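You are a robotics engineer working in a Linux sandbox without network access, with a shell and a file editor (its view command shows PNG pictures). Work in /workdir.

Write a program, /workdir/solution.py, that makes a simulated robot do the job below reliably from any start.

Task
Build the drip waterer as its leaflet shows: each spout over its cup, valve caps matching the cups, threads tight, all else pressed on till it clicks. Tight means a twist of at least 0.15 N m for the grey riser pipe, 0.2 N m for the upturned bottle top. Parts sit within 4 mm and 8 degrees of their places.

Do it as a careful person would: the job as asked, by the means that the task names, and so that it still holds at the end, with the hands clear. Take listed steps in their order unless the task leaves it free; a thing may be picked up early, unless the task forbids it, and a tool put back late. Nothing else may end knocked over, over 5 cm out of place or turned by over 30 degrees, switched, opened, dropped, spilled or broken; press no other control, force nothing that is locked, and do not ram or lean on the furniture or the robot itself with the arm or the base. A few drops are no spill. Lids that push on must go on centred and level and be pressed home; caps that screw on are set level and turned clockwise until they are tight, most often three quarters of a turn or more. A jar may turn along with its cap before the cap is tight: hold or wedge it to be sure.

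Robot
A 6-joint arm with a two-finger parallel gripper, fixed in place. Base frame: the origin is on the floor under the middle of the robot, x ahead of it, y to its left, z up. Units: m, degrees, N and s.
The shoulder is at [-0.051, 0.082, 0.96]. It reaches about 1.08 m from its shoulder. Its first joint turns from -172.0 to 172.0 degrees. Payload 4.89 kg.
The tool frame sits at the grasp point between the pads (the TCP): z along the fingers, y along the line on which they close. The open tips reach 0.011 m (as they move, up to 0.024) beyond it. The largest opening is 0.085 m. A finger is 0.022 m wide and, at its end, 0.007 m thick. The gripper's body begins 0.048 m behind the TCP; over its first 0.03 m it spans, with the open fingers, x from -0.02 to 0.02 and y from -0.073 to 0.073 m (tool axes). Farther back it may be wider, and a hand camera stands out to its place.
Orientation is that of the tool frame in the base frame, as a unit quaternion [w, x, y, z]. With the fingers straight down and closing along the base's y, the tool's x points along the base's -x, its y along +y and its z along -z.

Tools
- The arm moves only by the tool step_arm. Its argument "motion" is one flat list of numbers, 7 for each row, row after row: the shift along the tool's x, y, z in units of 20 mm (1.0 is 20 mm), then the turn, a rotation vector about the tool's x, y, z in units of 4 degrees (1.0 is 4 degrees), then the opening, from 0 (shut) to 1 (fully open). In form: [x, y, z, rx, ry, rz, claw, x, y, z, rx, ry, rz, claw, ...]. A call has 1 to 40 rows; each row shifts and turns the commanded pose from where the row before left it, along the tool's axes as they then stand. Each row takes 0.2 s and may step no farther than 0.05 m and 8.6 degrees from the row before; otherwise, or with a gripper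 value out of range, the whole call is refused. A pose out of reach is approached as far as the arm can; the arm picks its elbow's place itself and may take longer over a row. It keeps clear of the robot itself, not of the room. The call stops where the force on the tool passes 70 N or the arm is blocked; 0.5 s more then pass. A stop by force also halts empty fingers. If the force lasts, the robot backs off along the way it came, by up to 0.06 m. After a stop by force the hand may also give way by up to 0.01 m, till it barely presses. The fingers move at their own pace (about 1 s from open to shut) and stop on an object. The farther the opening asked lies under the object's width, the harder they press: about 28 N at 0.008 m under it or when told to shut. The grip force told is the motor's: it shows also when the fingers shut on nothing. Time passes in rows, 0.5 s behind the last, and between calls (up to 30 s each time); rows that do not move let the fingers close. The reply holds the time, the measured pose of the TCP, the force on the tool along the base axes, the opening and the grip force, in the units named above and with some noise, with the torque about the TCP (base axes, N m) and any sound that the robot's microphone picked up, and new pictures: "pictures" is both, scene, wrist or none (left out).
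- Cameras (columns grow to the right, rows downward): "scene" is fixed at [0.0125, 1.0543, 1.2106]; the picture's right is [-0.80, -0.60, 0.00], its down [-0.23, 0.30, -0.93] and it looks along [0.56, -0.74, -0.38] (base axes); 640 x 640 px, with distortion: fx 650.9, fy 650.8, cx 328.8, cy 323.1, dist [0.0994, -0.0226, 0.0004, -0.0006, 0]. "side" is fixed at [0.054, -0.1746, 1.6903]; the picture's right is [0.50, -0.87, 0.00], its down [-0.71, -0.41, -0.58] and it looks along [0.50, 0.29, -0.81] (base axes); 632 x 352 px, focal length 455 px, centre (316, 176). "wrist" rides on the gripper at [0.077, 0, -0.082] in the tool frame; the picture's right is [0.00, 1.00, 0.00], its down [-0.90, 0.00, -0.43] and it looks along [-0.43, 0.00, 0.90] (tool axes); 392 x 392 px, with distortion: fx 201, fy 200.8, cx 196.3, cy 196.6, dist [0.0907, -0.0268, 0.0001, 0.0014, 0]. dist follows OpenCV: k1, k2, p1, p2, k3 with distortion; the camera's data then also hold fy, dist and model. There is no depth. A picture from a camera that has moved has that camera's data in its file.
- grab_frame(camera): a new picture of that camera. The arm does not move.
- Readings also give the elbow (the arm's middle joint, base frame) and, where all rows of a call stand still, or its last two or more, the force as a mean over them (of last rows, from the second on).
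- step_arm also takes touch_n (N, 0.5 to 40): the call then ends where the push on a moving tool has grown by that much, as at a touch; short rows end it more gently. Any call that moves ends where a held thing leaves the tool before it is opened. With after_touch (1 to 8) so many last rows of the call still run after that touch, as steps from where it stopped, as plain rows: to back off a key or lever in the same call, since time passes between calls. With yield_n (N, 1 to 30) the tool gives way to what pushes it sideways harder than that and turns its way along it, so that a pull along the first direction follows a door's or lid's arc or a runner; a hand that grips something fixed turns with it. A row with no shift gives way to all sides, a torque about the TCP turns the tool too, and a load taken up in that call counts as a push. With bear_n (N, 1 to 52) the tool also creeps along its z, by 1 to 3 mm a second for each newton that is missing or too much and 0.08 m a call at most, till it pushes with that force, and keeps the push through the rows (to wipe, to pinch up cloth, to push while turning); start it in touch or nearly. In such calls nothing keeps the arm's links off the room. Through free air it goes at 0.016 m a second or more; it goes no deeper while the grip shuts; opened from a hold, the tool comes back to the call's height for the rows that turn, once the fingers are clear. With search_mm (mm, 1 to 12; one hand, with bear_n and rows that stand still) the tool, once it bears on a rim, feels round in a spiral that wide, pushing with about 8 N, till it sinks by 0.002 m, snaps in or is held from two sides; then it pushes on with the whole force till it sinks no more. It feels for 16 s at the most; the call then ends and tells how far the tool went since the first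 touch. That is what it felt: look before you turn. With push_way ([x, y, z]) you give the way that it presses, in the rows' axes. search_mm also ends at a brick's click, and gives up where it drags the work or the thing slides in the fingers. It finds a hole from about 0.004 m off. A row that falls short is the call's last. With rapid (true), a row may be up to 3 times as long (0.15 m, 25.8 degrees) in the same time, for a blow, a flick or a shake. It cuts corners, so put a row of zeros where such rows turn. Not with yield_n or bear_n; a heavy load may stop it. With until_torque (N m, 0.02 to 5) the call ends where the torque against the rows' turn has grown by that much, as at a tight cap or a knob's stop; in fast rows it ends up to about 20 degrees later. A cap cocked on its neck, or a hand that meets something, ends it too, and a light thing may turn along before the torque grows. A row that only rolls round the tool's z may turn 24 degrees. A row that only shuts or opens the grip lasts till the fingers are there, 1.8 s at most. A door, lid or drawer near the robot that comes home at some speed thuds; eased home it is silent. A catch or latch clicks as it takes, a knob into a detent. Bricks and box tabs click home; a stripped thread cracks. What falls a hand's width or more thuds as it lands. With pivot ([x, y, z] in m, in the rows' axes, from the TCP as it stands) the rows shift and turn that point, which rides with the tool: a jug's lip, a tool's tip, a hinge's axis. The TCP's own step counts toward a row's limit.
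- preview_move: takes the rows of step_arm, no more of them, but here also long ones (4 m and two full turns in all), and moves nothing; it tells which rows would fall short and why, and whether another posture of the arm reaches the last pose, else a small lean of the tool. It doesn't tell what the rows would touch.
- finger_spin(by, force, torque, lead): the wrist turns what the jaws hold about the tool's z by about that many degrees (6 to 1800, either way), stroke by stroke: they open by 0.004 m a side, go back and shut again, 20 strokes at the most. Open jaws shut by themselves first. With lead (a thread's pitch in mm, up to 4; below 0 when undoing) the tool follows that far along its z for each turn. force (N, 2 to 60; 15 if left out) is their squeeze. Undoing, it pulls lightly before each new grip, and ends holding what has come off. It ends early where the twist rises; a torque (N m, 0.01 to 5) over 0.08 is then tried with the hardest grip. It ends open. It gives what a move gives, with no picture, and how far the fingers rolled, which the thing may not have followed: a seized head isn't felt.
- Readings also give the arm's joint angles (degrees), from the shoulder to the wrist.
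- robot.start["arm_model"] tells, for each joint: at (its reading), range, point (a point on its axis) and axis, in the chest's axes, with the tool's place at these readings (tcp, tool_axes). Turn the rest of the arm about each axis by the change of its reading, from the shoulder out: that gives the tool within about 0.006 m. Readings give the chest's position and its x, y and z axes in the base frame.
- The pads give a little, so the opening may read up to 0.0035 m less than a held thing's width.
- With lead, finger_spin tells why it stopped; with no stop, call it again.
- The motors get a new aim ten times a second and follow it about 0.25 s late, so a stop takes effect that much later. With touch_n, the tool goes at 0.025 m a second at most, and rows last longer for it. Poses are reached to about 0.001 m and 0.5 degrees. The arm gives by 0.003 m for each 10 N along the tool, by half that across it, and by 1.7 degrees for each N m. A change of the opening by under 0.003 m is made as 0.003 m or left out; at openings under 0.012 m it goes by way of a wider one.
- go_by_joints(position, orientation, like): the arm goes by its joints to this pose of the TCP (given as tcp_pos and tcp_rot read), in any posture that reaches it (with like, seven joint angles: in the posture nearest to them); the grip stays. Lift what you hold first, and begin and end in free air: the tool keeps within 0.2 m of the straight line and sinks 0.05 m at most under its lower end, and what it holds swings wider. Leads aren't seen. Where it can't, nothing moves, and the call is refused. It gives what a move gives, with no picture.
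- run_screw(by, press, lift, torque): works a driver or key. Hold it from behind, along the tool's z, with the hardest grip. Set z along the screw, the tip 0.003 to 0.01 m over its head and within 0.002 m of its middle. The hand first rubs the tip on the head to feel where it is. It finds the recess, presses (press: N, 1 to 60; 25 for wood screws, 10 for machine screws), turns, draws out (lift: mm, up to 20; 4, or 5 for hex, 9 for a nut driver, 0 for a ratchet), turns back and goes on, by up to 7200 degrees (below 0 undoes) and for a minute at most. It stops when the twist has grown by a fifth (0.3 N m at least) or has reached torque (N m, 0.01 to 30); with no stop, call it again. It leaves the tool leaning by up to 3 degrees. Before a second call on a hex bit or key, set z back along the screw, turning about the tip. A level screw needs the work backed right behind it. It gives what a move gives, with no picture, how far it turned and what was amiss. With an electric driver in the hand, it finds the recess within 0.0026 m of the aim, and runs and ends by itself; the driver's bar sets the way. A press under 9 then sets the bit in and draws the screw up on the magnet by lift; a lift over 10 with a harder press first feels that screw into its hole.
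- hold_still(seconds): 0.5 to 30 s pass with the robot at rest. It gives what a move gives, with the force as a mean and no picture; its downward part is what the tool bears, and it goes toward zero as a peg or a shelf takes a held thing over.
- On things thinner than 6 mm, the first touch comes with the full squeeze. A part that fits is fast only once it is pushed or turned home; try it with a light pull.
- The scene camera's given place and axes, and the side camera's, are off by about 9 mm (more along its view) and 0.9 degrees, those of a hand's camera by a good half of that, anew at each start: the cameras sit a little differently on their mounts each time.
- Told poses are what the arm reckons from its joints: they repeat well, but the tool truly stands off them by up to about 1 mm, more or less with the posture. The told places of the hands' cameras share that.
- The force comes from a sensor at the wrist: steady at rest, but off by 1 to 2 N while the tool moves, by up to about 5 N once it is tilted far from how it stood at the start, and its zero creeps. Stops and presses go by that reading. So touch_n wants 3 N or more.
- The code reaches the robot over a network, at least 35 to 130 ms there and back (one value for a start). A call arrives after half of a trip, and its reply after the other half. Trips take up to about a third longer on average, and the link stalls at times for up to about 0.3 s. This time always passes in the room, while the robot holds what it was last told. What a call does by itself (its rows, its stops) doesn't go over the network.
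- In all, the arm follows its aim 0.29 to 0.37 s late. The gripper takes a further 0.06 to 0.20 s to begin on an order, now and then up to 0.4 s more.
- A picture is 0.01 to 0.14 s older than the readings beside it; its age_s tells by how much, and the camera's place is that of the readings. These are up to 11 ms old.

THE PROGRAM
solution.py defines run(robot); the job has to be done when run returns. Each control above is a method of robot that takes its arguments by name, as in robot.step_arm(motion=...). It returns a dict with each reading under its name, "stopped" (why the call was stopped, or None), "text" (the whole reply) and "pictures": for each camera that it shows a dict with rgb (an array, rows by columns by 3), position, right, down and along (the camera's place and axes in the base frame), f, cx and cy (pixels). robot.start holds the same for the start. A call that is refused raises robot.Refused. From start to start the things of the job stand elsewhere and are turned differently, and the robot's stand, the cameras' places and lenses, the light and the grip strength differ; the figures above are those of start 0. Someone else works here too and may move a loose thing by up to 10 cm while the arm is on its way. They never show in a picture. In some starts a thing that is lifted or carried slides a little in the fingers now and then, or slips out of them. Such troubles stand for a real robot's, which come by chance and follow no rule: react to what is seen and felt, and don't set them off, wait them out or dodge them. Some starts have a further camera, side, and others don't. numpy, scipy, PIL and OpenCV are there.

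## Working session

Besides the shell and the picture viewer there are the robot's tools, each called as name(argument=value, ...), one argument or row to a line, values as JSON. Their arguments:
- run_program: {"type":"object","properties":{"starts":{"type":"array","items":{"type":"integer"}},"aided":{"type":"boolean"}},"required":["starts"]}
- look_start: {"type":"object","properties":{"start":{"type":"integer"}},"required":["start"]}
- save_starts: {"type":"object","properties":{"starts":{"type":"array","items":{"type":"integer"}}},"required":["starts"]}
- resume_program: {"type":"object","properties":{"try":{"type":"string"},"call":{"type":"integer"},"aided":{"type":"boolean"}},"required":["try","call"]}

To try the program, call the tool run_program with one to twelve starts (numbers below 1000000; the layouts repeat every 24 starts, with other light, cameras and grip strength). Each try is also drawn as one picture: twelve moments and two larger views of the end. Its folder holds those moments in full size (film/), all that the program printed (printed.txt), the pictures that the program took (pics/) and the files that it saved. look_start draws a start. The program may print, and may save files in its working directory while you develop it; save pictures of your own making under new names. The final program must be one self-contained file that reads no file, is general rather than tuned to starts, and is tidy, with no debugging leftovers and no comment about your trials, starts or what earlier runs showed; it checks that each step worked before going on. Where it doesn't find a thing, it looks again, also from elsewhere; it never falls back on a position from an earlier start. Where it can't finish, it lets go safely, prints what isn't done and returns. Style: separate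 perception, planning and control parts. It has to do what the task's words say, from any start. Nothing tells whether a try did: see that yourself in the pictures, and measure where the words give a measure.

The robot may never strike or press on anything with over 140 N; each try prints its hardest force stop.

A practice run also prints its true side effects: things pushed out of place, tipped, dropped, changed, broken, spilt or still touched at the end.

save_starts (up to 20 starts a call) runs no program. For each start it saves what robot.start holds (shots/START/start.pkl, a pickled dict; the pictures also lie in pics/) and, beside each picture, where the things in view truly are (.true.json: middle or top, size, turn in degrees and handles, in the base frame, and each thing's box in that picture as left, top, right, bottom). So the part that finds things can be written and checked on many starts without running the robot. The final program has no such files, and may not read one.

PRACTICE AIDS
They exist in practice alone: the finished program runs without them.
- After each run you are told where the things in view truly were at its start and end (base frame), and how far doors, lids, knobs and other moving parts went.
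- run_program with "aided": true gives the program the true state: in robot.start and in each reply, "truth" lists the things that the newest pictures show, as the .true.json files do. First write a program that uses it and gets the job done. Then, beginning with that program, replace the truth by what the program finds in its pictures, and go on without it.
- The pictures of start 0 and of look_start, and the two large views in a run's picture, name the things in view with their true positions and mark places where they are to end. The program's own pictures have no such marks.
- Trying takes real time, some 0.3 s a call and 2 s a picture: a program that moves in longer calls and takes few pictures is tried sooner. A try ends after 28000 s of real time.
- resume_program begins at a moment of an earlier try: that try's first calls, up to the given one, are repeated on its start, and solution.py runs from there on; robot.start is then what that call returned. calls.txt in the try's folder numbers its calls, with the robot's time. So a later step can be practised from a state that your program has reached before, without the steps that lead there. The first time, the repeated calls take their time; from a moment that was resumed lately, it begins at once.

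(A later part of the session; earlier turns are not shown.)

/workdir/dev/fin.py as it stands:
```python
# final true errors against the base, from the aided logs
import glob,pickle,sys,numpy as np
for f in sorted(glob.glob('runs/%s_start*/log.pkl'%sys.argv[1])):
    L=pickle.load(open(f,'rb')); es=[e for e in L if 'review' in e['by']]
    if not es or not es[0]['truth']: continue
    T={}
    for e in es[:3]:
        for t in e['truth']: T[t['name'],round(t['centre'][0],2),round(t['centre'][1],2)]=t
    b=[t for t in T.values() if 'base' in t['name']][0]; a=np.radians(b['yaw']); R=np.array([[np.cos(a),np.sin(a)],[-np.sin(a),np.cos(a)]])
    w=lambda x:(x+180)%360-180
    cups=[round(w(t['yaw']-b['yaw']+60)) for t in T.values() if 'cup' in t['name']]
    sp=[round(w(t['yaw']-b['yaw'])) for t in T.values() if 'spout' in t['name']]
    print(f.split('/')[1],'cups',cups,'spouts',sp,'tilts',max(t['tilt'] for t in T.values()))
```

run_program(
  starts=[92,95,73,74,77,78,79,81,82,85,87,19],
  aided=true,
)

```text
start 92: the program ran to its end; ended at 1861 s after 941 calls; force stops 1, the hardest at 70 N; side effects: none; picture: runs/027_start92/film.png
truly, at the start (base frame, m): slate waterer base middle [0.612, 0.348, 0.749], turned -178.0 degrees; red succulent cup middle [0.327, 0.436, 0.757], turned 75.0 degrees; orange strainer middle [0.397, 0.594, 0.74], turned 77.0 degrees; blue succulent cup middle [0.397, -0.037, 0.757], turned -163.0 degrees; white succulent cup middle [0.33, 0.554, 0.757], turned -66.0 degrees; yellow succulent cup middle [0.39, 0.896, 0.757], turned 16.0 degrees; blue valve cap middle [0.544, 0.584, 0.73], turned 26.0 degrees; yellow valve cap middle [0.498, 0.588, 0.73], turned -15.0 degrees; copper spout middle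 [0.588, 0.106, 0.787], turned -164.0 degrees; copper spout middle [0.53, 0.089, 0.787], turned -164.0 degrees; copper spout middle [0.645, 0.123, 0.787], turned -164.0 degrees; white valve cap middle [0.259, 0.703, 0.73], turned -128.0 degrees; copper spout middle [0.703, 0.14, 0.787], turned -164.0 degrees; black drain cap middle [0.274, 0.084, 0.73], turned 89.0 degrees; grey riser pipe middle [0.42, 0.806, 0.735], turned 7.0 degrees; red valve cap middle [0.318, 0.35, 0.73], turned 55.0 degrees
truly, at the end (base frame, m): slate waterer base middle [0.576, 0.341, 0.749], turned 180.0 degrees; red succulent cup middle [0.668, 0.391, 0.775], turned 119.0 degrees; orange strainer middle [0.74, 0.285, 0.87], turned 135.0 degrees; blue succulent cup middle [0.518, 0.392, 0.775], turned 119.0 degrees; white succulent cup middle [0.442, 0.391, 0.775], turned 120.0 degrees; yellow succulent cup middle [0.592, 0.391, 0.775], turned 121.0 degrees; blue valve cap middle [0.52, 0.286, 0.775], turned 24.0 degrees; yellow valve cap middle [0.595, 0.285, 0.775], turned -3.0 degrees; copper spout middle [0.596, 0.352, 0.82], turned 179.0 degrees; copper spout middle [0.671, 0.352, 0.82], turned 178.0 degrees; copper spout middle [0.521, 0.352, 0.82], turned 179.0 degrees; white valve cap middle [0.259, 0.703, 0.73], turned -128.0 degrees; copper spout middle [0.446, 0.352, 0.82], turned 179.0 degrees; black drain cap middle [0.397, 0.286, 0.774], turned 43.0 degrees; grey riser pipe middle [0.74, 0.285, 0.819], turned -141.0 degrees; red valve cap middle [0.67, 0.285, 0.775], turned 69.0 degrees
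END ['white valve cap'] robot 1861s real 1672s cpu 184s pics 223

start 95: the program ran to its end; ended at 2063 s after 1154 calls; force stops 0; side effects: none; picture: runs/027_start95/film.png
truly, at the start (base frame, m): slate waterer base middle [0.723, 0.199, 0.749], turned -177.0 degrees; red succulent cup middle [0.474, 0.038, 0.757], turned 12.0 degrees; orange strainer middle [0.512, 0.526, 0.728], turned 74.0 degrees; blue succulent cup middle [0.46, -0.062, 0.757], turned 147.0 degrees; white succulent cup middle [0.442, 0.557, 0.757], turned -141.0 degrees; yellow succulent cup middle [0.519, 0.41, 0.757], turned -26.0 degrees; blue valve cap middle [0.721, 0.449, 0.73], turned 98.0 degrees; yellow valve cap middle [0.801, 0.077, 0.73], turned 128.0 degrees; copper spout middle [0.667, -0.051, 0.787], turned -179.0 degrees; copper spout middle [0.607, -0.052, 0.787], turned -179.0 degrees; copper spout middle [0.727, -0.05, 0.787], turned -179.0 degrees; white valve cap middle [0.517, 0.502, 0.73], turned -8.0 degrees; copper spout middle [0.787, -0.049, 0.787], turned -179.0 degrees; black drain cap middle [0.697, 0.324, 0.73], turned 35.0 degrees; grey riser pipe middle [0.638, 0.427, 0.735], turned 103.0 degrees; red valve cap middle [0.507, 0.634, 0.73], turned -162.0 degrees
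truly, at the end (base frame, m): slate waterer base middle [0.721, 0.198, 0.749], turned -177.0 degrees; red succulent cup middle [0.809, 0.251, 0.775], turned 123.0 degrees; orange strainer middle [0.911, 0.378, 0.729], turned -129.0 degrees; blue succulent cup middle [0.661, 0.245, 0.775], turned 119.0 degrees; white succulent cup middle [0.584, 0.242, 0.775], turned 121.0 degrees; yellow succulent cup middle [0.733, 0.249, 0.775], turned 125.0 degrees; blue valve cap middle [0.669, 0.14, 0.775], turned 36.0 degrees; yellow valve cap middle [0.744, 0.143, 0.775], turned 70.0 degrees; copper spout middle [0.665, 0.206, 0.82], turned -176.0 degrees; copper spout middle [0.59, 0.203, 0.82], turned -176.0 degrees; copper spout middle [0.74, 0.21, 0.82], turned -176.0 degrees; white valve cap middle [0.594, 0.136, 0.775], turned -154.0 degrees; copper spout middle [0.815, 0.213, 0.82], turned -176.0 degrees; black drain cap middle [0.546, 0.134, 0.774], turned 77.0 degrees; grey riser pipe middle [0.889, 0.15, 0.819], turned 160.0 degrees; red valve cap middle [0.819, 0.147, 0.775], turned 54.0 degrees
END ['strainer', 'bottle top', 'lid'] robot 2063s real 1955s cpu 140s pics 204

start 73: the program ran to its end; ended at 1462 s after 721 calls; force stops 0; side effects: none; picture: runs/027_start73/film.png
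truly, at the start (base frame, m): slate waterer base middle [0.651, 0.246, 0.749], turned -91.0 degrees; red succulent cup middle [0.522, -0.132, 0.757], turned -153.0 degrees; orange strainer middle [0.429, 0.573, 0.74], turned 70.0 degrees; blue succulent cup middle [0.449, 0.191, 0.757], turned 63.0 degrees; white succulent cup middle [0.466, 0.458, 0.757], turned -97.0 degrees; yellow succulent cup middle [0.512, 0.581, 0.757], turned -143.0 degrees; blue valve cap middle [0.441, 0.681, 0.73], turned 64.0 degrees; yellow valve cap middle [0.852, 0.271, 0.73], turned -131.0 degrees; copper spout middle [0.727, -0.105, 0.787], turned 148.0 degrees; copper spout middle [0.676, -0.073, 0.787], turned 148.0 degrees; copper spout middle [0.777, -0.137, 0.787], turned 148.0 degrees; white valve cap middle [0.462, 0.291, 0.73], turned -9.0 degrees; copper spout middle [0.828, -0.169, 0.787], turned 148.0 degrees; black drain cap middle [0.814, 0.192, 0.73], turned 52.0 degrees; grey riser pipe middle [0.593, 0.544, 0.735], turned 68.0 degrees; red valve cap middle [0.781, 0.254, 0.73], turned -118.0 degrees
truly, at the end (base frame, m): slate waterer base middle [0.652, 0.247, 0.749], turned -91.0 degrees; red succulent cup middle [0.603, 0.339, 0.775], turned -152.0 degrees; orange strainer middle [0.711, 0.411, 0.87], turned 31.0 degrees; blue succulent cup middle [0.6, 0.189, 0.775], turned -152.0 degrees; white succulent cup middle [0.599, 0.113, 0.775], turned -152.0 degrees; yellow succulent cup middle [0.603, 0.263, 0.775], turned -149.0 degrees; blue valve cap middle [0.707, 0.191, 0.775], turned 5.0 degrees; yellow valve cap middle [0.708, 0.266, 0.775], turned -150.0 degrees; copper spout middle [0.64, 0.192, 0.82], turned -90.0 degrees; copper spout middle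 [0.639, 0.117, 0.82], turned -92.0 degrees; copper spout middle [0.641, 0.266, 0.82], turned -90.0 degrees; white valve cap middle [0.705, 0.116, 0.776], turned -26.0 degrees; copper spout middle [0.643, 0.344, 0.82], turned -95.0 degrees; black drain cap middle [0.704, 0.068, 0.774], turned 51.0 degrees; grey riser pipe middle [0.711, 0.411, 0.819], turned 146.0 degrees; red valve cap middle [0.709, 0.341, 0.775], turned -107.0 degrees
END [] robot 1461s real 1394s cpu 59s pics 154

start 74: the program ran to its end; ended at 1260 s after 661 calls; force stops 0; side effects: none; picture: runs/027_start74/film.png
truly, at the start (base frame, m): slate waterer base middle [0.618, 0.296, 0.749], turned -83.0 degrees; red succulent cup middle [0.447, 0.191, 0.757], turned -38.0 degrees; orange strainer middle [0.502, 0.607, 0.728], turned -98.0 degrees; blue succulent cup middle [0.515, -0.005, 0.757], turned 77.0 degrees; white succulent cup middle [0.448, 0.535, 0.757], turned 58.0 degrees; yellow succulent cup middle [0.439, 0.369, 0.757], turned 142.0 degrees; blue valve cap middle [0.621, 0.709, 0.73], turned 19.0 degrees; yellow valve cap middle [0.413, 0.03, 0.73], turned 16.0 degrees; copper spout middle [0.699, -0.033, 0.787], turned 164.0 degrees; copper spout middle [0.642, -0.016, 0.787], turned 164.0 degrees; copper spout middle [0.757, -0.05, 0.787], turned 164.0 degrees; white valve cap middle [0.835, 0.296, 0.73], turned 113.0 degrees; copper spout middle [0.814, -0.067, 0.787], turned 164.0 degrees; black drain cap middle [0.418, 0.095, 0.73], turned 8.0 degrees; grey riser pipe middle [0.463, 0.701, 0.735], turned -86.0 degrees; red valve cap middle [0.764, 0.312, 0.73], turned -146.0 degrees
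truly, at the end (base frame, m): slate waterer base middle [0.619, 0.296, 0.749], turned -83.0 degrees; red succulent cup middle [0.559, 0.379, 0.775], turned -144.0 degrees; orange strainer middle [0.654, 0.467, 0.87], turned -92.0 degrees; blue succulent cup middle [0.578, 0.231, 0.775], turned -142.0 degrees; white succulent cup middle [0.587, 0.156, 0.775], turned -143.0 degrees; yellow succulent cup middle [0.568, 0.304, 0.775], turned -140.0 degrees; blue valve cap middle [0.681, 0.248, 0.775], turned -23.0 degrees; yellow valve cap middle [0.672, 0.323, 0.775], turned 51.0 degrees; copper spout middle [0.615, 0.24, 0.82], turned -82.0 degrees; copper spout middle [0.625, 0.165, 0.82], turned -82.0 degrees; copper spout middle [0.606, 0.314, 0.82], turned -82.0 degrees; white valve cap middle [0.691, 0.174, 0.775], turned 104.0 degrees; copper spout middle [0.596, 0.389, 0.82], turned -82.0 degrees; black drain cap middle [0.697, 0.126, 0.774], turned 28.0 degrees; grey riser pipe middle [0.654, 0.467, 0.819], turned -33.0 degrees; red valve cap middle [0.662, 0.397, 0.775], turned -145.0 degrees
END [] robot 1260s real 1197s cpu 69s pics 149

start 77: the program ran to its end; ended at 1426 s after 730 calls; force stops 0; side effects: none; picture: runs/027_start77/film.png
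truly, at the start (base frame, m): slate waterer base middle [0.665, 0.255, 0.749], turned -87.0 degrees; red succulent cup middle [0.547, -0.015, 0.757], turned 21.0 degrees; orange strainer middle [0.673, 0.638, 0.745], turned -170.0 degrees; blue succulent cup middle [0.497, 0.135, 0.757], turned -40.0 degrees; white succulent cup middle [0.46, 0.302, 0.757], turned 63.0 degrees; yellow succulent cup middle [0.447, 0.593, 0.757], turned -126.0 degrees; blue valve cap middle [0.53, 0.416, 0.73], turned 48.0 degrees; yellow valve cap middle [0.486, 0.475, 0.73], turned -163.0 degrees; copper spout middle [0.762, -0.11, 0.787], turned 176.0 degrees; copper spout middle [0.702, -0.106, 0.787], turned 176.0 degrees; copper spout middle [0.822, -0.114, 0.787], turned 176.0 degrees; white valve cap middle [0.446, 0.406, 0.73], turned -20.0 degrees; copper spout middle [0.882, -0.118, 0.787], turned 176.0 degrees; black drain cap middle [0.539, 0.212, 0.73], turned -67.0 degrees; grey riser pipe middle [0.596, 0.571, 0.735], turned 62.0 degrees; red valve cap middle [0.537, 0.342, 0.73], turned -146.0 degrees
truly, at the end (base frame, m): slate waterer base middle [0.664, 0.255, 0.749], turned -87.0 degrees; red succulent cup middle [0.611, 0.342, 0.775], turned -146.0 degrees; orange strainer middle [0.712, 0.423, 0.87], turned -173.0 degrees; blue succulent cup middle [0.617, 0.194, 0.775], turned -149.0 degrees; white succulent cup middle [0.622, 0.118, 0.775], turned -144.0 degrees; yellow succulent cup middle [0.614, 0.268, 0.775], turned -147.0 degrees; blue valve cap middle [0.723, 0.203, 0.775], turned 22.0 degrees; yellow valve cap middle [0.719, 0.278, 0.775], turned -179.0 degrees; copper spout middle [0.653, 0.274, 0.82], turned -87.0 degrees; copper spout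 middle [0.649, 0.349, 0.82], turned -87.0 degrees; copper spout middle [0.656, 0.199, 0.82], turned -87.0 degrees; white valve cap middle [0.727, 0.128, 0.775], turned -48.0 degrees; copper spout middle [0.66, 0.126, 0.82], turned -89.0 degrees; black drain cap middle [0.729, 0.08, 0.774], turned -87.0 degrees; grey riser pipe middle [0.712, 0.422, 0.819], turned 145.0 degrees; red valve cap middle [0.716, 0.352, 0.775], turned -100.0 degrees
END [] robot 1426s real 1282s cpu 65s pics 159

start 78: the program ran to its end; ended at 1642 s after 884 calls; force stops 0; side effects: none; picture: runs/027_start78/film.png
truly, at the start (base frame, m): slate waterer base middle [0.706, 0.287, 0.749], turned -91.0 degrees; red succulent cup middle [0.952, 0.109, 0.757], turned 7.0 degrees; orange strainer middle [0.592, 0.658, 0.74], turned -17.0 degrees; blue succulent cup middle [0.55, 0.246, 0.757], turned 120.0 degrees; white succulent cup middle [0.661, 0.561, 0.757], turned -11.0 degrees; yellow succulent cup middle [0.517, 0.629, 0.757], turned -80.0 degrees; blue valve cap middle [0.516, 0.151, 0.73], turned 16.0 degrees; yellow valve cap middle [0.545, 0.051, 0.73], turned -23.0 degrees; copper spout middle [0.692, -0.056, 0.787], turned 159.0 degrees; copper spout middle [0.636, -0.034, 0.787], turned 159.0 degrees; copper spout middle [0.748, -0.077, 0.787], turned 159.0 degrees; white valve cap middle [0.586, 0.603, 0.73], turned 50.0 degrees; copper spout middle [0.804, -0.099, 0.787], turned 159.0 degrees; black drain cap middle [0.838, 0.227, 0.73], turned -15.0 degrees; grey riser pipe middle [0.499, 0.388, 0.735], turned -38.0 degrees; red valve cap middle [0.588, 0.441, 0.73], turned 64.0 degrees
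truly, at the end (base frame, m): slate waterer base middle [0.706, 0.287, 0.749], turned -90.0 degrees; red succulent cup middle [0.658, 0.379, 0.775], turned -151.0 degrees; orange strainer middle [0.764, 0.451, 0.87], turned -38.0 degrees; blue succulent cup middle [0.655, 0.227, 0.775], turned -150.0 degrees; white succulent cup middle [0.657, 0.153, 0.775], turned -147.0 degrees; yellow succulent cup middle [0.657, 0.303, 0.775], turned -151.0 degrees; blue valve cap middle [0.762, 0.232, 0.775], turned 30.0 degrees; yellow valve cap middle [0.762, 0.307, 0.775], turned 8.0 degrees; copper spout middle [0.695, 0.232, 0.82], turned -91.0 degrees; copper spout middle [0.694, 0.157, 0.82], turned -90.0 degrees; copper spout middle [0.696, 0.308, 0.82], turned -92.0 degrees; white valve cap middle [0.586, 0.603, 0.73], turned 50.0 degrees; copper spout middle [0.696, 0.382, 0.82], turned -90.0 degrees; black drain cap middle [0.838, 0.227, 0.73], turned -15.0 degrees; grey riser pipe middle [0.764, 0.452, 0.819], turned 169.0 degrees; red valve cap middle [0.763, 0.382, 0.775], turned 48.0 degrees
END ['white valve cap', 'drain cap'] robot 1642s real 1449s cpu 122s pics 225

start 79: the program ran to its end; ended at 1201 s after 615 calls; force stops 0; side effects: none; picture: runs/027_start79/film.png
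truly, at the start (base frame, m): slate waterer base middle [0.555, 0.25, 0.749], turned -90.0 degrees; red succulent cup middle [0.317, 0.05, 0.757], turned -80.0 degrees; orange strainer middle [0.476, 0.531, 0.74], turned 138.0 degrees; blue succulent cup middle [0.389, -0.126, 0.757], turned 25.0 degrees; white succulent cup middle [0.462, 0.601, 0.757], turned 1.0 degrees; yellow succulent cup middle [0.338, 0.47, 0.757], turned 172.0 degrees; blue valve cap middle [0.412, 0.39, 0.73], turned 173.0 degrees; yellow valve cap middle [0.424, 0.045, 0.73], turned -125.0 degrees; copper spout middle [0.582, -0.123, 0.787], turned -150.0 degrees; copper spout middle [0.53, -0.153, 0.787], turned -150.0 degrees; copper spout middle [0.635, -0.094, 0.787], turned -150.0 degrees; white valve cap middle [0.749, 0.288, 0.73], turned 64.0 degrees; copper spout middle [0.687, -0.064, 0.787], turned -150.0 degrees; black drain cap middle [0.395, 0.136, 0.73], turned 71.0 degrees; grey riser pipe middle [0.394, 0.279, 0.735], turned 164.0 degrees; red valve cap middle [0.418, 0.207, 0.73], turned -156.0 degrees
truly, at the end (base frame, m): slate waterer base middle [0.555, 0.25, 0.749], turned -90.0 degrees; red succulent cup middle [0.506, 0.341, 0.775], turned -151.0 degrees; orange strainer middle [0.611, 0.416, 0.87], turned 117.0 degrees; blue succulent cup middle [0.505, 0.19, 0.775], turned -148.0 degrees; white succulent cup middle [0.506, 0.115, 0.775], turned -153.0 degrees; yellow succulent cup middle [0.505, 0.266, 0.775], turned -150.0 degrees; blue valve cap middle [0.611, 0.195, 0.775], turned 145.0 degrees; yellow valve cap middle [0.611, 0.27, 0.775], turned -89.0 degrees; copper spout middle [0.544, 0.195, 0.82], turned -89.0 degrees; copper spout middle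 [0.544, 0.12, 0.82], turned -90.0 degrees; copper spout middle [0.544, 0.27, 0.82], turned -90.0 degrees; white valve cap middle [0.611, 0.12, 0.775], turned 4.0 degrees; copper spout middle [0.544, 0.345, 0.82], turned -90.0 degrees; black drain cap middle [0.611, 0.072, 0.774], turned 69.0 degrees; grey riser pipe middle [0.611, 0.415, 0.819], turned -41.0 degrees; red valve cap middle [0.611, 0.345, 0.775], turned -152.0 degrees
END [] robot 1201s real 1108s cpu 57s pics 145

start 81: the program ran to its end; ended at 1276 s after 639 calls; force stops 0; side effects: none; picture: runs/027_start81/film.png
truly, at the start (base frame, m): slate waterer base middle [0.648, 0.169, 0.749], turned -92.0 degrees; red succulent cup middle [0.487, -0.084, 0.757], turned -81.0 degrees; orange strainer middle [0.56, 0.598, 0.74], turned -174.0 degrees; blue succulent cup middle [0.476, -0.194, 0.757], turned -115.0 degrees; white succulent cup middle [0.568, 0.491, 0.757], turned 126.0 degrees; yellow succulent cup middle [0.455, 0.559, 0.757], turned 80.0 degrees; blue valve cap middle [0.523, 0.409, 0.73], turned 176.0 degrees; yellow valve cap middle [0.821, 0.172, 0.73], turned 69.0 degrees; copper spout middle [0.692, -0.166, 0.787], turned -180.0 degrees; copper spout middle [0.632, -0.166, 0.787], turned -180.0 degrees; copper spout middle [0.752, -0.166, 0.787], turned -180.0 degrees; white valve cap middle [0.492, 0.267, 0.73], turned -8.0 degrees; copper spout middle [0.812, -0.165, 0.787], turned -180.0 degrees; black drain cap middle [0.405, 0.28, 0.73], turned -28.0 degrees; grey riser pipe middle [0.427, 0.343, 0.735], turned 8.0 degrees; red valve cap middle [0.479, 0.115, 0.73], turned 116.0 degrees
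truly, at the end (base frame, m): slate waterer base middle [0.648, 0.169, 0.749], turned -92.0 degrees; red succulent cup middle [0.602, 0.262, 0.775], turned -154.0 degrees; orange strainer middle [0.711, 0.332, 0.87], turned 146.0 degrees; blue succulent cup middle [0.596, 0.112, 0.775], turned -153.0 degrees; white succulent cup middle [0.592, 0.037, 0.775], turned -152.0 degrees; yellow succulent cup middle [0.599, 0.187, 0.775], turned -153.0 degrees; blue valve cap middle [0.702, 0.112, 0.775], turned 143.0 degrees; yellow valve cap middle [0.705, 0.187, 0.775], turned 66.0 degrees; copper spout middle [0.635, 0.115, 0.82], turned -92.0 degrees; copper spout middle [0.632, 0.039, 0.82], turned -92.0 degrees; copper spout middle [0.639, 0.19, 0.82], turned -93.0 degrees; white valve cap middle [0.699, 0.037, 0.775], turned -28.0 degrees; copper spout middle [0.642, 0.264, 0.82], turned -92.0 degrees; black drain cap middle [0.696, -0.011, 0.774], turned -45.0 degrees; grey riser pipe middle [0.711, 0.332, 0.819], turned 167.0 degrees; red valve cap middle [0.708, 0.262, 0.775], turned 129.0 degrees
END [] robot 1276s real 1158s cpu 61s pics 152

start 82: the program ran to its end; ended at 1461 s after 762 calls; force stops 0; side effects: none; picture: runs/027_start82/film.png
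truly, at the start (base frame, m): slate waterer base middle [0.583, 0.233, 0.749], turned -95.0 degrees; red succulent cup middle [0.407, 0.098, 0.757], turned 136.0 degrees; orange strainer middle [0.463, 0.397, 0.74], turned -78.0 degrees; blue succulent cup middle [0.447, -0.116, 0.757], turned 114.0 degrees; white succulent cup middle [0.406, 0.522, 0.757], turned 152.0 degrees; yellow succulent cup middle [0.458, 0.62, 0.757], turned -169.0 degrees; blue valve cap middle [0.362, 0.285, 0.73], turned -25.0 degrees; yellow valve cap middle [0.401, 0.331, 0.73], turned 149.0 degrees; copper spout middle [0.613, -0.112, 0.787], turned -172.0 degrees; copper spout middle [0.553, -0.12, 0.787], turned -172.0 degrees; copper spout middle [0.672, -0.104, 0.787], turned -172.0 degrees; white valve cap middle [0.745, 0.263, 0.73], turned 48.0 degrees; copper spout middle [0.732, -0.095, 0.787], turned -172.0 degrees; black drain cap middle [0.779, 0.116, 0.73], turned 46.0 degrees; grey riser pipe middle [0.664, 0.48, 0.735], turned -27.0 degrees; red valve cap middle [0.413, 0.194, 0.73], turned 14.0 degrees
truly, at the end (base frame, m): slate waterer base middle [0.584, 0.234, 0.749], turned -95.0 degrees; red succulent cup middle [0.543, 0.33, 0.775], turned -156.0 degrees; blue succulent cup middle [0.529, 0.179, 0.775], turned -155.0 degrees; white succulent cup middle [0.523, 0.104, 0.775], turned -153.0 degrees; yellow succulent cup middle [0.537, 0.253, 0.775], turned -154.0 degrees; blue valve cap middle [0.635, 0.174, 0.775], turned -45.0 degrees; yellow valve cap middle [0.642, 0.248, 0.775], turned 126.0 degrees; copper spout middle [0.569, 0.18, 0.82], turned -96.0 degrees; copper spout middle [0.562, 0.105, 0.82], turned -95.0 degrees; copper spout middle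 [0.575, 0.254, 0.82], turned -95.0 degrees; white valve cap middle [0.628, 0.099, 0.775], turned 21.0 degrees; copper spout middle [0.582, 0.329, 0.82], turned -95.0 degrees; black drain cap middle [0.624, 0.051, 0.774], turned 41.0 degrees; grey riser pipe middle [0.655, 0.393, 0.819], turned -178.0 degrees; red valve cap middle [0.648, 0.323, 0.775], turned 8.0 degrees; upturned bottle top middle [0.655, 0.393, 0.925], turned 166.0 degrees
END [] robot 1461s real 1327s cpu 63s pics 172

start 85: the program ran to its end; ended at 1222 s after 641 calls; force stops 0; side effects: none; picture: runs/027_start85/film.png
truly, at the start (base frame, m): slate waterer base middle [0.613, 0.295, 0.749], turned -91.0 degrees; red succulent cup middle [0.437, 0.051, 0.757], turned 147.0 degrees; orange strainer middle [0.493, 0.633, 0.74], turned -151.0 degrees; blue succulent cup middle [0.436, -0.16, 0.757], turned 136.0 degrees; white succulent cup middle [0.348, 0.413, 0.757], turned -113.0 degrees; yellow succulent cup middle [0.382, 0.613, 0.757], turned -162.0 degrees; blue valve cap middle [0.439, 0.413, 0.73], turned -94.0 degrees; yellow valve cap middle [0.573, 0.052, 0.73], turned -62.0 degrees; copper spout middle [0.62, -0.079, 0.787], turned -178.0 degrees; copper spout middle [0.56, -0.081, 0.787], turned -178.0 degrees; copper spout middle [0.68, -0.078, 0.787], turned -178.0 degrees; white valve cap middle [0.383, 0.21, 0.73], turned 82.0 degrees; copper spout middle [0.74, -0.076, 0.787], turned -178.0 degrees; black drain cap middle [0.46, 0.229, 0.73], turned 105.0 degrees; grey riser pipe middle [0.464, 0.321, 0.735], turned 80.0 degrees; red valve cap middle [0.47, 0.179, 0.73], turned 71.0 degrees
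truly, at the end (base frame, m): slate waterer base middle [0.613, 0.295, 0.749], turned -91.0 degrees; red succulent cup middle [0.566, 0.386, 0.775], turned -151.0 degrees; orange strainer middle [0.672, 0.458, 0.87], turned -170.0 degrees; blue succulent cup middle [0.562, 0.236, 0.775], turned -148.0 degrees; white succulent cup middle [0.561, 0.162, 0.775], turned -151.0 degrees; yellow succulent cup middle [0.564, 0.312, 0.775], turned -150.0 degrees; blue valve cap middle [0.668, 0.239, 0.775], turned -110.0 degrees; yellow valve cap middle [0.669, 0.314, 0.775], turned -43.0 degrees; copper spout middle [0.601, 0.24, 0.82], turned -92.0 degrees; copper spout middle [0.6, 0.165, 0.82], turned -91.0 degrees; copper spout middle [0.603, 0.315, 0.82], turned -91.0 degrees; white valve cap middle [0.667, 0.164, 0.775], turned 69.0 degrees; copper spout middle [0.604, 0.39, 0.82], turned -91.0 degrees; black drain cap middle [0.666, 0.116, 0.774], turned 60.0 degrees; grey riser pipe middle [0.672, 0.459, 0.819], turned -174.0 degrees; red valve cap middle [0.671, 0.389, 0.775], turned 100.0 degrees
END [] robot 1222s real 1131s cpu 67s pics 152

start 87: the program ran to its end; ended at 1232 s after 640 calls; force stops 0; side effects: none; picture: runs/027_start87/film.png
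truly, at the start (base frame, m): slate waterer base middle [0.655, 0.32, 0.749], turned -93.0 degrees; red succulent cup middle [0.474, 0.113, 0.757], turned 81.0 degrees; orange strainer middle [0.4, 0.742, 0.74], turned -58.0 degrees; blue succulent cup middle [0.885, 0.274, 0.757], turned -5.0 degrees; white succulent cup middle [0.5, 0.588, 0.757], turned 0.0 degrees; yellow succulent cup middle [0.616, 0.578, 0.757], turned 94.0 degrees; blue valve cap middle [0.449, 0.408, 0.73], turned 150.0 degrees; yellow valve cap middle [0.503, 0.484, 0.73], turned 171.0 degrees; copper spout middle [0.662, -0.004, 0.787], turned -174.0 degrees; copper spout middle [0.602, -0.011, 0.787], turned -174.0 degrees; copper spout middle [0.721, 0.003, 0.787], turned -174.0 degrees; white valve cap middle [0.495, 0.365, 0.73], turned 92.0 degrees; copper spout middle [0.781, 0.01, 0.787], turned -174.0 degrees; black drain cap middle [0.856, 0.339, 0.73], turned -27.0 degrees; grey riser pipe middle [0.595, 0.836, 0.735], turned -118.0 degrees; red valve cap middle [0.453, 0.713, 0.73], turned 151.0 degrees
truly, at the end (base frame, m): slate waterer base middle [0.655, 0.32, 0.749], turned -93.0 degrees; red succulent cup middle [0.61, 0.413, 0.775], turned -151.0 degrees; orange strainer middle [0.718, 0.482, 0.87], turned -97.0 degrees; blue succulent cup middle [0.603, 0.264, 0.775], turned -153.0 degrees; white succulent cup middle [0.599, 0.189, 0.775], turned -151.0 degrees; yellow succulent cup middle [0.607, 0.338, 0.775], turned -151.0 degrees; blue valve cap middle [0.709, 0.262, 0.775], turned 131.0 degrees; yellow valve cap middle [0.712, 0.337, 0.775], turned 154.0 degrees; copper spout middle [0.642, 0.265, 0.82], turned -93.0 degrees; copper spout middle [0.638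, 0.19, 0.82], turned -92.0 degrees; copper spout middle [0.645, 0.34, 0.82], turned -92.0 degrees; white valve cap middle [0.705, 0.187, 0.775], turned 67.0 degrees; copper spout middle [0.649, 0.415, 0.82], turned -92.0 degrees; black drain cap middle [0.703, 0.139, 0.774], turned -45.0 degrees; grey riser pipe middle [0.719, 0.482, 0.819], turned -48.0 degrees; red valve cap middle [0.716, 0.412, 0.775], turned 132.0 degrees
END [] robot 1232s real 1147s cpu 59s pics 149

start 19: the program ran to its end; ended at 1369 s after 702 calls; force stops 0; side effects: none; picture: runs/027_start19/film.png
truly, at the start (base frame, m): slate waterer base middle [0.523, 0.38, 0.749], turned -90.0 degrees; red succulent cup middle [0.34, 0.245, 0.757], turned -25.0 degrees; orange strainer middle [0.408, 0.698, 0.728], turned -141.0 degrees; blue succulent cup middle [0.309, 0.031, 0.757], turned -133.0 degrees; white succulent cup middle [0.382, 0.655, 0.757], turned -138.0 degrees; yellow succulent cup middle [0.493, 0.915, 0.757], turned 148.0 degrees; blue valve cap middle [0.349, 0.528, 0.73], turned 19.0 degrees; yellow valve cap middle [0.332, 0.424, 0.73], turned -32.0 degrees; copper spout middle [0.558, 0.024, 0.787], turned -173.0 degrees; copper spout middle [0.499, 0.017, 0.787], turned -173.0 degrees; copper spout middle [0.618, 0.031, 0.787], turned -173.0 degrees; white valve cap middle [0.272, 0.423, 0.73], turned -59.0 degrees; copper spout middle [0.678, 0.039, 0.787], turned -173.0 degrees; black drain cap middle [0.415, 0.447, 0.73], turned -98.0 degrees; grey riser pipe middle [0.334, 0.83, 0.735], turned -177.0 degrees; red valve cap middle [0.34, 0.751, 0.73], turned 162.0 degrees
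truly, at the end (base frame, m): slate waterer base middle [0.523, 0.38, 0.749], turned -90.0 degrees; red succulent cup middle [0.474, 0.472, 0.775], turned -153.0 degrees; orange strainer middle [0.579, 0.545, 0.87], turned 23.0 degrees; blue succulent cup middle [0.473, 0.321, 0.775], turned -152.0 degrees; white succulent cup middle [0.472, 0.246, 0.775], turned -148.0 degrees; yellow succulent cup middle [0.474, 0.397, 0.775], turned -148.0 degrees; blue valve cap middle [0.579, 0.325, 0.775], turned -12.0 degrees; yellow valve cap middle [0.579, 0.4, 0.775], turned -51.0 degrees; copper spout middle [0.512, 0.326, 0.82], turned -91.0 degrees; copper spout middle [0.512, 0.25, 0.82], turned -90.0 degrees; copper spout middle [0.512, 0.401, 0.82], turned -92.0 degrees; white valve cap middle [0.578, 0.25, 0.775], turned -95.0 degrees; copper spout middle [0.512, 0.476, 0.82], turned -91.0 degrees; black drain cap middle [0.578, 0.202, 0.774], turned -56.0 degrees; grey riser pipe middle [0.579, 0.545, 0.819], turned 122.0 degrees; red valve cap middle [0.579, 0.475, 0.775], turned 139.0 degrees
END [] robot 1369s real 1286s cpu 85s pics 162
```

```bash
cd /workdir; cat dev/r1.sh dev/sh.sh; for s in 92 78; do echo "#### $s"; grep -n "survey\|dragged" runs/027_start$s/debug.txt | cut -c1-1500; grep -v "^  " runs/027_start$s/debug.txt | uniq -c | cut -c1-150; done; echo; grep -v "^  " runs/027_start95/debug.txt | uniq -c | cut -c1-150
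```

```text
#!/bin/bash
# first round only
dev/sh.sh $1 $2 | awk '/^review/{n++} n<1' | grep -v "searched for\|PREVIEW\|stops so far: [0-9]*, the hardest at [0-9]* N$" | cut -c1-${3:-165}
#!/bin/bash
# brief of a run: troubles and odd lines
for d in /workdir/runs/$1_start${2:-*}; do echo "## $(basename $d)"; python3 - $d <<'P'
import sys,re
import os
L=open(sys.argv[1]+('/debug.txt' if os.path.exists(sys.argv[1]+'/debug.txt') else '/printed.txt')).read().splitlines(); part=''
for l in L:
    if '=====' in l: part=l.split('===== ')[1]; continue
    show=not l.startswith('  ') or 'PREVIEW' in l or 'searched' in l or 'borne' in l or 'pushed 40' in l or 'NOTE' in l
    if 'TEXT' in l and not re.search(r'TEXT (heard: snap$|stopped in row \d+: the torque)',l): show=True
    m=re.search(r'ERR \[(.*?)\] tilt (\d+)/(\d+)( yaw (.*))?',l)
    if m and 'survey' not in l and (max(abs(float(x)) for x in m[1].split())>2 or abs(int(m[2])-int(m[3]))>3 or abs(float(m[5] or 0))>4): show=True
    if 'check ' in l and 'None' in l: show=True
    m=re.search(r'confirm .*? (\d\.\d+) moved',l)
    if m and float(m[1])<0.48: show=True
    if show and not l.startswith('    ') and not l.startswith('  File'): print(part[:9].ljust(9),l[:200])
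P
done
#### 92
1:  0s #0 ===== survey
2:  55s #44 survey [('base', 0.78, 'ERR [-0.1 -0.1  0.1] tilt 0/0 yaw 0.4'), ('leaflet', 0.62, ''), ('spout rack', 0.86, ''), ('block', 0.81, ''), ('red cup', 0.63, 'ERR [-1.7  0.3  0.1] tilt 0/0 yaw 2.1'), ('yellow cup', 0.67, 'ERR [-1.   0.6  0.1] tilt 0/0 yaw 2.7'), ('blue cup', 0.65, 'ERR [-1.2 -0.4  0.1] tilt 0/0 yaw 0.5'), ('white cup', 0.63, 'ERR [-1.1 -0.6  0.1] tilt 0/0 yaw 0.5'), ('red valve cap', 0.9, 'ERR [-0.6 -0.8  0.6] tilt 0/0'), ('yellow valve cap', 0.81, 'ERR [-0.5 -1.1  0.6] tilt 0/0'), ('blue valve cap', 0.83, 'ERR [-0.8  0.   0.6] tilt 0/0'), ('white valve cap', 0.47, 'ERR [ 374.  -213.3    0.6] tilt 0/0'), ("red cup's spout", 0.42, 'ERR [-0.8 -1.1  0.1] tilt 0/1 yaw 0.3'), ("yellow cup's spout", 0.43, 'ERR [-0.2 -1.5  0.1] tilt 0/1 yaw 0.4'), ("blue cup's spout", 0.45, 'ERR [-0.6 -1.4  0.1] tilt 0/1 yaw 0.6'), ("white cup's spout", 0.46, 'ERR [-0.4 -1.   0.1] tilt 0/1 yaw 0.2'), ('drain cap', 0.77, 'ERR [-1.4 -1.5  0.1] tilt 0/0'), ('riser pipe', 0.74, 'ERR [-0.2  0.3  0. ] tilt 93/93'), ('strainer', 0.74, 'ERR [-0.3 -0.5  0.6] tilt 0/0'), ('bottle top', 0.76, ''), ('lid', 0.82, '')]
31:  130s #80 dragged [-0.0261 -0.0042  0.0023] 0.03726304745644726 ERR [-0.2 -0.2  2.5] tilt 0/0 yaw -0.2
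37:  162s #99 dragged [-0.0359 -0.0056  0.0056] 0.047104717685081066 ERR [ 0.  -0.6  5.7] tilt 1/0 yaw 0.3
      1 making room: the base is still under the sill
      1 yellow cup: it is not to be seen in its place
     10 white valve cap: there is no way to take it
      1 Not done: white valve cap
      1 END ['white valve cap'] robot 1861s real 1672s cpu 184s pics 223
#### 78
1:  0s #0 ===== survey
2:  53s #44 survey [('base', 0.72, 'ERR [ 1.1  0.3 -0.2] tilt 0/0 yaw 0.5'), ('leaflet', 0.52, ''), ('spout rack', 0.78, ''), ('block', 0.79, ''), ('red cup', 0.65, 'ERR [ 2.2  0.1 -0.2] tilt 0/0 yaw -2.9'), ('yellow cup', 0.62, 'ERR [ 0.8  1.  -0.2] tilt 0/0 yaw -0.3'), ('blue cup', 0.64, 'ERR [ 1.  -0.3 -0.2] tilt 0/0 yaw 3.2'), ('white cup', 0.57, 'ERR [ 1.5  1.6 -0.2] tilt 0/0 yaw 4.3'), ('red valve cap', 0.82, 'ERR [0.4 0.1 0.3] tilt 0/0'), ('yellow valve cap', 0.79, 'ERR [ 1.1 -0.1  0.3] tilt 0/0'), ('blue valve cap', 0.86, 'ERR [ 1.4 -0.1  0.3] tilt 0/0'), ('white valve cap', 0.58, 'ERR [255.  191.    0.3] tilt 0/0'), ("red cup's spout", 0.43, 'ERR [ 0.7 -0.3 -0.2] tilt 0/1 yaw -0.4'), ("yellow cup's spout", 0.44, 'ERR [ 0.7 -0.6 -0.2] tilt 0/1 yaw -0.3'), ("blue cup's spout", 0.47, 'ERR [ 0.9  0.1 -0.2] tilt 0/1 yaw -0.2'), ("white cup's spout", 0.44, 'ERR [ 1.  -0.4 -0.2] tilt 0/1 yaw -0.0'), ('drain cap', 0.44, 'ERR [-108.   472.7   -0.2] tilt 0/0'), ('riser pipe', 0.7, 'ERR [ 1.6 -0.7 -0.3] tilt 93/93'), ('strainer', 0.7, 'ERR [0.4 0.4 0.3] tilt 0/0'), ('bottle top', 0.69, ''), ('lid', 0.81, '')]
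      5 white valve cap: there is no way to take it
      5 drain cap: there is no way to take it
      5 white valve cap: there is no way to take it
      5 drain cap: there is no way to take it
      1 Not done: white valve cap, drain cap
      1 END ['white valve cap', 'drain cap'] robot 1642s real 1449s cpu 122s pics 225

      1 yellow cup: it is no longer where it was
      1 blue cup: it is not to be seen in its place
      1 riser pipe: it slipped out of the fingers
      3 riser pipe: its thread is cocked
      3 strainer: the fingers did not get hold of it
      1 strainer: it slipped out of the fingers
      6 strainer: there is no way to take it
      1 Not done: strainer, bottle top, lid
      1 END ['strainer', 'bottle top', 'lid'] robot 2063s real 1955s cpu 140s pics 204
```

```bash
cd /workdir; for s in 73 74 77 79 81 82 85 87 19; do echo "#### $s"; grep -v "^  " runs/027_start$s/debug.txt | uniq -c | cut -c1-120; done; python dev/fin.py '027'
```

```text
#### 73
      1 The waterer is built.
      1 END [] robot 1461s real 1394s cpu 59s pics 154
#### 74
      1 bottle top: it is no longer where it was
      1 The waterer is built.
      1 END [] robot 1260s real 1197s cpu 69s pics 149
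#### 77
      1 The waterer is built.
      1 END [] robot 1426s real 1282s cpu 65s pics 159
#### 79
      1 The waterer is built.
      1 END [] robot 1201s real 1108s cpu 57s pics 145
#### 81
      1 yellow cup: it is no longer where it was
      1 The waterer is built.
      1 END [] robot 1276s real 1158s cpu 61s pics 152
#### 82
      1 blue cup: it is no longer where it was
      1 The waterer is built.
      1 END [] robot 1461s real 1327s cpu 63s pics 172
#### 85
      1 white cup: it is no longer where it was
      1 The waterer is built.
      1 END [] robot 1222s real 1131s cpu 67s pics 152
#### 87
      1 white cup: it slipped out of the fingers
      1 The waterer is built.
      1 END [] robot 1232s real 1147s cpu 59s pics 149
#### 19
      1 strainer: the fingers did not get hold of it
      1 The waterer is built.
      1 END [] robot 1369s real 1286s cpu 85s pics 162
027_start19 cups [-3, -2, 2, 2] spouts [-1, 0, -2, -1] tilts 0
027_start73 cups [-1, -1, -1, 2] spouts [1, -1, 1, -4] tilts 0
027_start74 cups [-1, 1, 0, 3] spouts [1, 1, 1, 1] tilts 0
027_start77 cups [1, -2, 3, 0] spouts [0, 0, 0, -2] tilts 0
027_start78 cups [-1, 0, 3, -1] spouts [-1, 0, -2, 0] tilts 0
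027_start79 cups [-1, 2, -3, 0] spouts [1, 0, 0, 0] tilts 0
027_start81 cups [-2, -1, 0, -1] spouts [0, 0, -1, 0] tilts 0
027_start82 cups [-1, 0, 2, 1] spouts [-1, 0, 0, 0] tilts 0
027_start85 cups [0, 3, 0, 1] spouts [-1, 0, 0, 0] tilts 0
027_start87 cups [2, 0, 2, 2] spouts [0, 1, 1, 1] tilts 0
027_start92 cups [-1, -1, 0, 1] spouts [-1, -2, -1, -1] tilts 0
027_start95 cups [0, -4, -2, 2] spouts [1, 1, 1, 1] tilts 90
```

```bash
cd /workdir; sed -n 3,40p runs/027_start92/debug.txt | cut -c1-200; echo; sed -n 3,40p runs/027_start78/debug.txt | cut -c1-200; cat dev/see.py | head -60; cat dev/t5.py
```

```text
  78s #53 confirm white valve cap 0.36 moved [-0.0012  0.001   0.    ] ERR [ 372.8 -212.3    0.6] tilt 0/0
  78s #53 ends 0.2 0.03
  78s #53 ends 0.2 0.2
  78s #53 ends 0.2 0.2
  78s #53 ends 0.2 0.2
  78s #53 ends 0.2 0.03
  78s #53 ends 0.2 0.2
  78s #53 ends 0.2 0.2
  78s #53 ends 0.2 0.2
  78s #53 ends 0.2 0.2
  78s #53 ends 0.2 0.2
  78s #53 ends 0.2 0.2
  78s #53 searched for white valve cap 0.56 [[-0.015, 1.0, 0.0], [0.633, 0.481, 0.728]]
  94s #62 ends 0.05 0.2
  94s #62 confirm white valve cap 0.47 moved [0.0111 0.009  0.0036] ERR [ 374.9 -213.9    1.2] tilt 90/0
  94s #62 ends -0.01 0.2
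  94s #62 ends 0.2 0.2
  94s #62 ends 0.2 0.2
  94s #62 ends 0.2 0.2
  94s #62 ends -0.02 0.2
  94s #62 ends 0.06 0.02
  94s #62 ends 0.07 0.2
  94s #62 ends -0.02 0.2
  94s #62 ends 0.2 0.2
  94s #62 ===== making room
  103s #65 checked 0.57 0.57 0.3
  103s #65 check base [ 0.1 -0.2  0. ] ERR [ 0.  -0.3  0.1] tilt 0/0 yaw 0.3
  130s #80 confirm base 0.66 moved [ 0.0046 -0.0044  0.    ] ERR [-0.2 -0.2  2.5] tilt 0/0 yaw -0.2
  130s #80 dragged [-0.0261 -0.0042  0.0023] 0.03726304745644726 ERR [-0.2 -0.2  2.5] tilt 0/0 yaw -0.2
making room: the base is still under the sill
  132s #81 ===== making room
  136s #84 checked 0.5 0.52 0.7
  136s #84 check base [-0.6 -0.4  0. ] ERR [-0.8 -0.6  2.5] tilt 0/0 yaw -0.3
  162s #99 confirm base 0.47 moved [ 0.0007 -0.0012  0.    ] ERR [ 0.  -0.6  5.7] tilt 1/0 yaw 0.3
  162s #99 dragged [-0.0359 -0.0056  0.0056] 0.047104717685081066 ERR [ 0.  -0.6  5.7] tilt 1/0 yaw 0.3
  162s #99 ===== red cup
  174s #108 confirm red cup 0.68 moved [ 0.0011 -0.      0.    ] ERR [-0.1  0.2  0.1] tilt 0/0 yaw -1.1
  179s #110 grasp (0.033, 0.009, 0.008, 0, inf) 300

  82s #53 confirm drain cap 0.37 moved [ 0.0019 -0.0002  0.    ] ERR [-106.1  472.4   -0.2] tilt 0/0
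  82s #53 ends 0.2 0.2
  82s #53 ends 0.2 0.2
  82s #53 ends 0.2 0.2
  82s #53 ends 0.2 0.2
  82s #53 ends 0.2 0.2
  82s #53 ends 0.2 0.24
  82s #53 ends 0.2 0.2
  82s #53 ends 0.2 0.2
  82s #53 ends 0.2 0.2
  82s #53 ends 0.04 0.2
  82s #53 ends 0.2 0.2
  82s #53 ends 0.2 0.2
  82s #53 searched for drain cap 0.42 [[0.0, 0.0, 1.0], [0.732, 0.666, 0.724]]
  95s #62 ends 0.2 0.07
  95s #62 confirm drain cap 0.46 moved [0.0091 0.0099 0.0102] ERR [-107.   447.8    4.1] tilt 90/0
  95s #62 ends 0.2 0.2
  95s #62 ends 0.04 0.2
  95s #62 ends 0.2 0.13
  95s #62 ends 0.2 0.2
  95s #62 ends 0.2 0.2
  95s #62 ends 0.2 0.2
  95s #62 ends 0.2 0.2
  95s #62 ends 0.2 0.2
  95s #62 ends 0.2 0.2
  95s #62 ends 0.2 0.2
  95s #62 ends 0.2 0.2
  95s #62 ends 0.2 0.2
  95s #62 ends 0.2 0.2
  95s #62 ends 0.2 0.2
  95s #62 ends 0.2 0.24
  95s #62 ends 0.2 0.2
  95s #62 ends 0.2 0.1
  95s #62 ends 0.2 0.2
  95s #62 ends 0.2 0.2
  95s #62 ends 0.2 0.2
  95s #62 ends 0.2 0.2
  95s #62 searched for drain cap 0.62 [[0.163, 0.97, 0.178], [0.836, 0.595, 0.746]]
# see.py run:start:call:name[:scale] ...   overlay of the believed pose on logged views
exec(open('/workdir/dev/m.py').read())
ims=[]; cache={}; cols=3; size=220
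for a in sys.argv[1:]:
    if a.startswith('c='): cols=int(a[2:]); continue
    if a.startswith('s='): size=int(a[2:]); continue
    r,s,calls,name,*sc_=a.split(':')
    if (r,s) not in cache: cache[r,s]=loadrun(int(r),int(s))
    cam,L=cache[r,s]
    for c in calls.split(','):
        e=min(L,key=lambda e:abs(e['call']-int(c))); sc=scene_of(e); v=e['view']
        if name=='all': im=cv2.resize(overlay(sc,v,2),(2*size,2*size),interpolation=cv2.INTER_AREA)
        else:
            p=[t for t in sc.things if t.name.startswith(name.replace('_',' '))][-1 if name.endswith("'") else 0]; P=v.tool@e['hold'] if e['held']==p.name else p.pose
            pts=apply(P,outline(p.kind,P,v,sc.solids(p))[0]); im=draw(v,pts,float(sc_[0]) if sc_ else 3,size,apply(P,p.kind.centre)).copy()
        cv2.putText(im,'%s #%d %s'%(s,e['call'],e['by'][0][:10]),(4,14),0,0.45,(0,255,255),1); ims.append(im)
tile(ims,cols)
exec(open('/workdir/dev/m.py').read())
exec(open('/workdir/dev/hooks.py').read().split('def true_centre')[1].join(['def true_centre','']).split('class Spy')[0])
for a in sys.argv[1:]:
    r,s=map(int,a.split(':'))
    cam,L=loadrun(r,s); n=[i for i,e in enumerate(L) if e['poses'][4] is not None][0]
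    TRUTH=[t for e in L[:n] for t in e['truth']]
    V=[e['view'] for e in L[:n]]; sc=Scene(); sc.level,sc.low,sc.high=L[n]['table']; sc.base.pose=L[n]['poses'][0]; sc.base.quality=sc.quality(sc.base,sc.base.pose,sc.views_of(sc.base,sc.base.pose,V))
    t0=time.time(); sc.find_things(V); print(s,'%.0fs'%(time.time()-t0),' '.join('%s %.2f'%(t.name.split()[-1][:3],t.quality) for t in sc.things),'block yaw',round(heading(sc.block.pose[:3,0])))
    for t in sc.parts:
        e=ERR(t,t.pose)
        if e and (e=='NONE' or max(abs(float(x)) for x in e.split('[')[1].split(']')[0].split())>2.5): print('    ',t.name,e)
```

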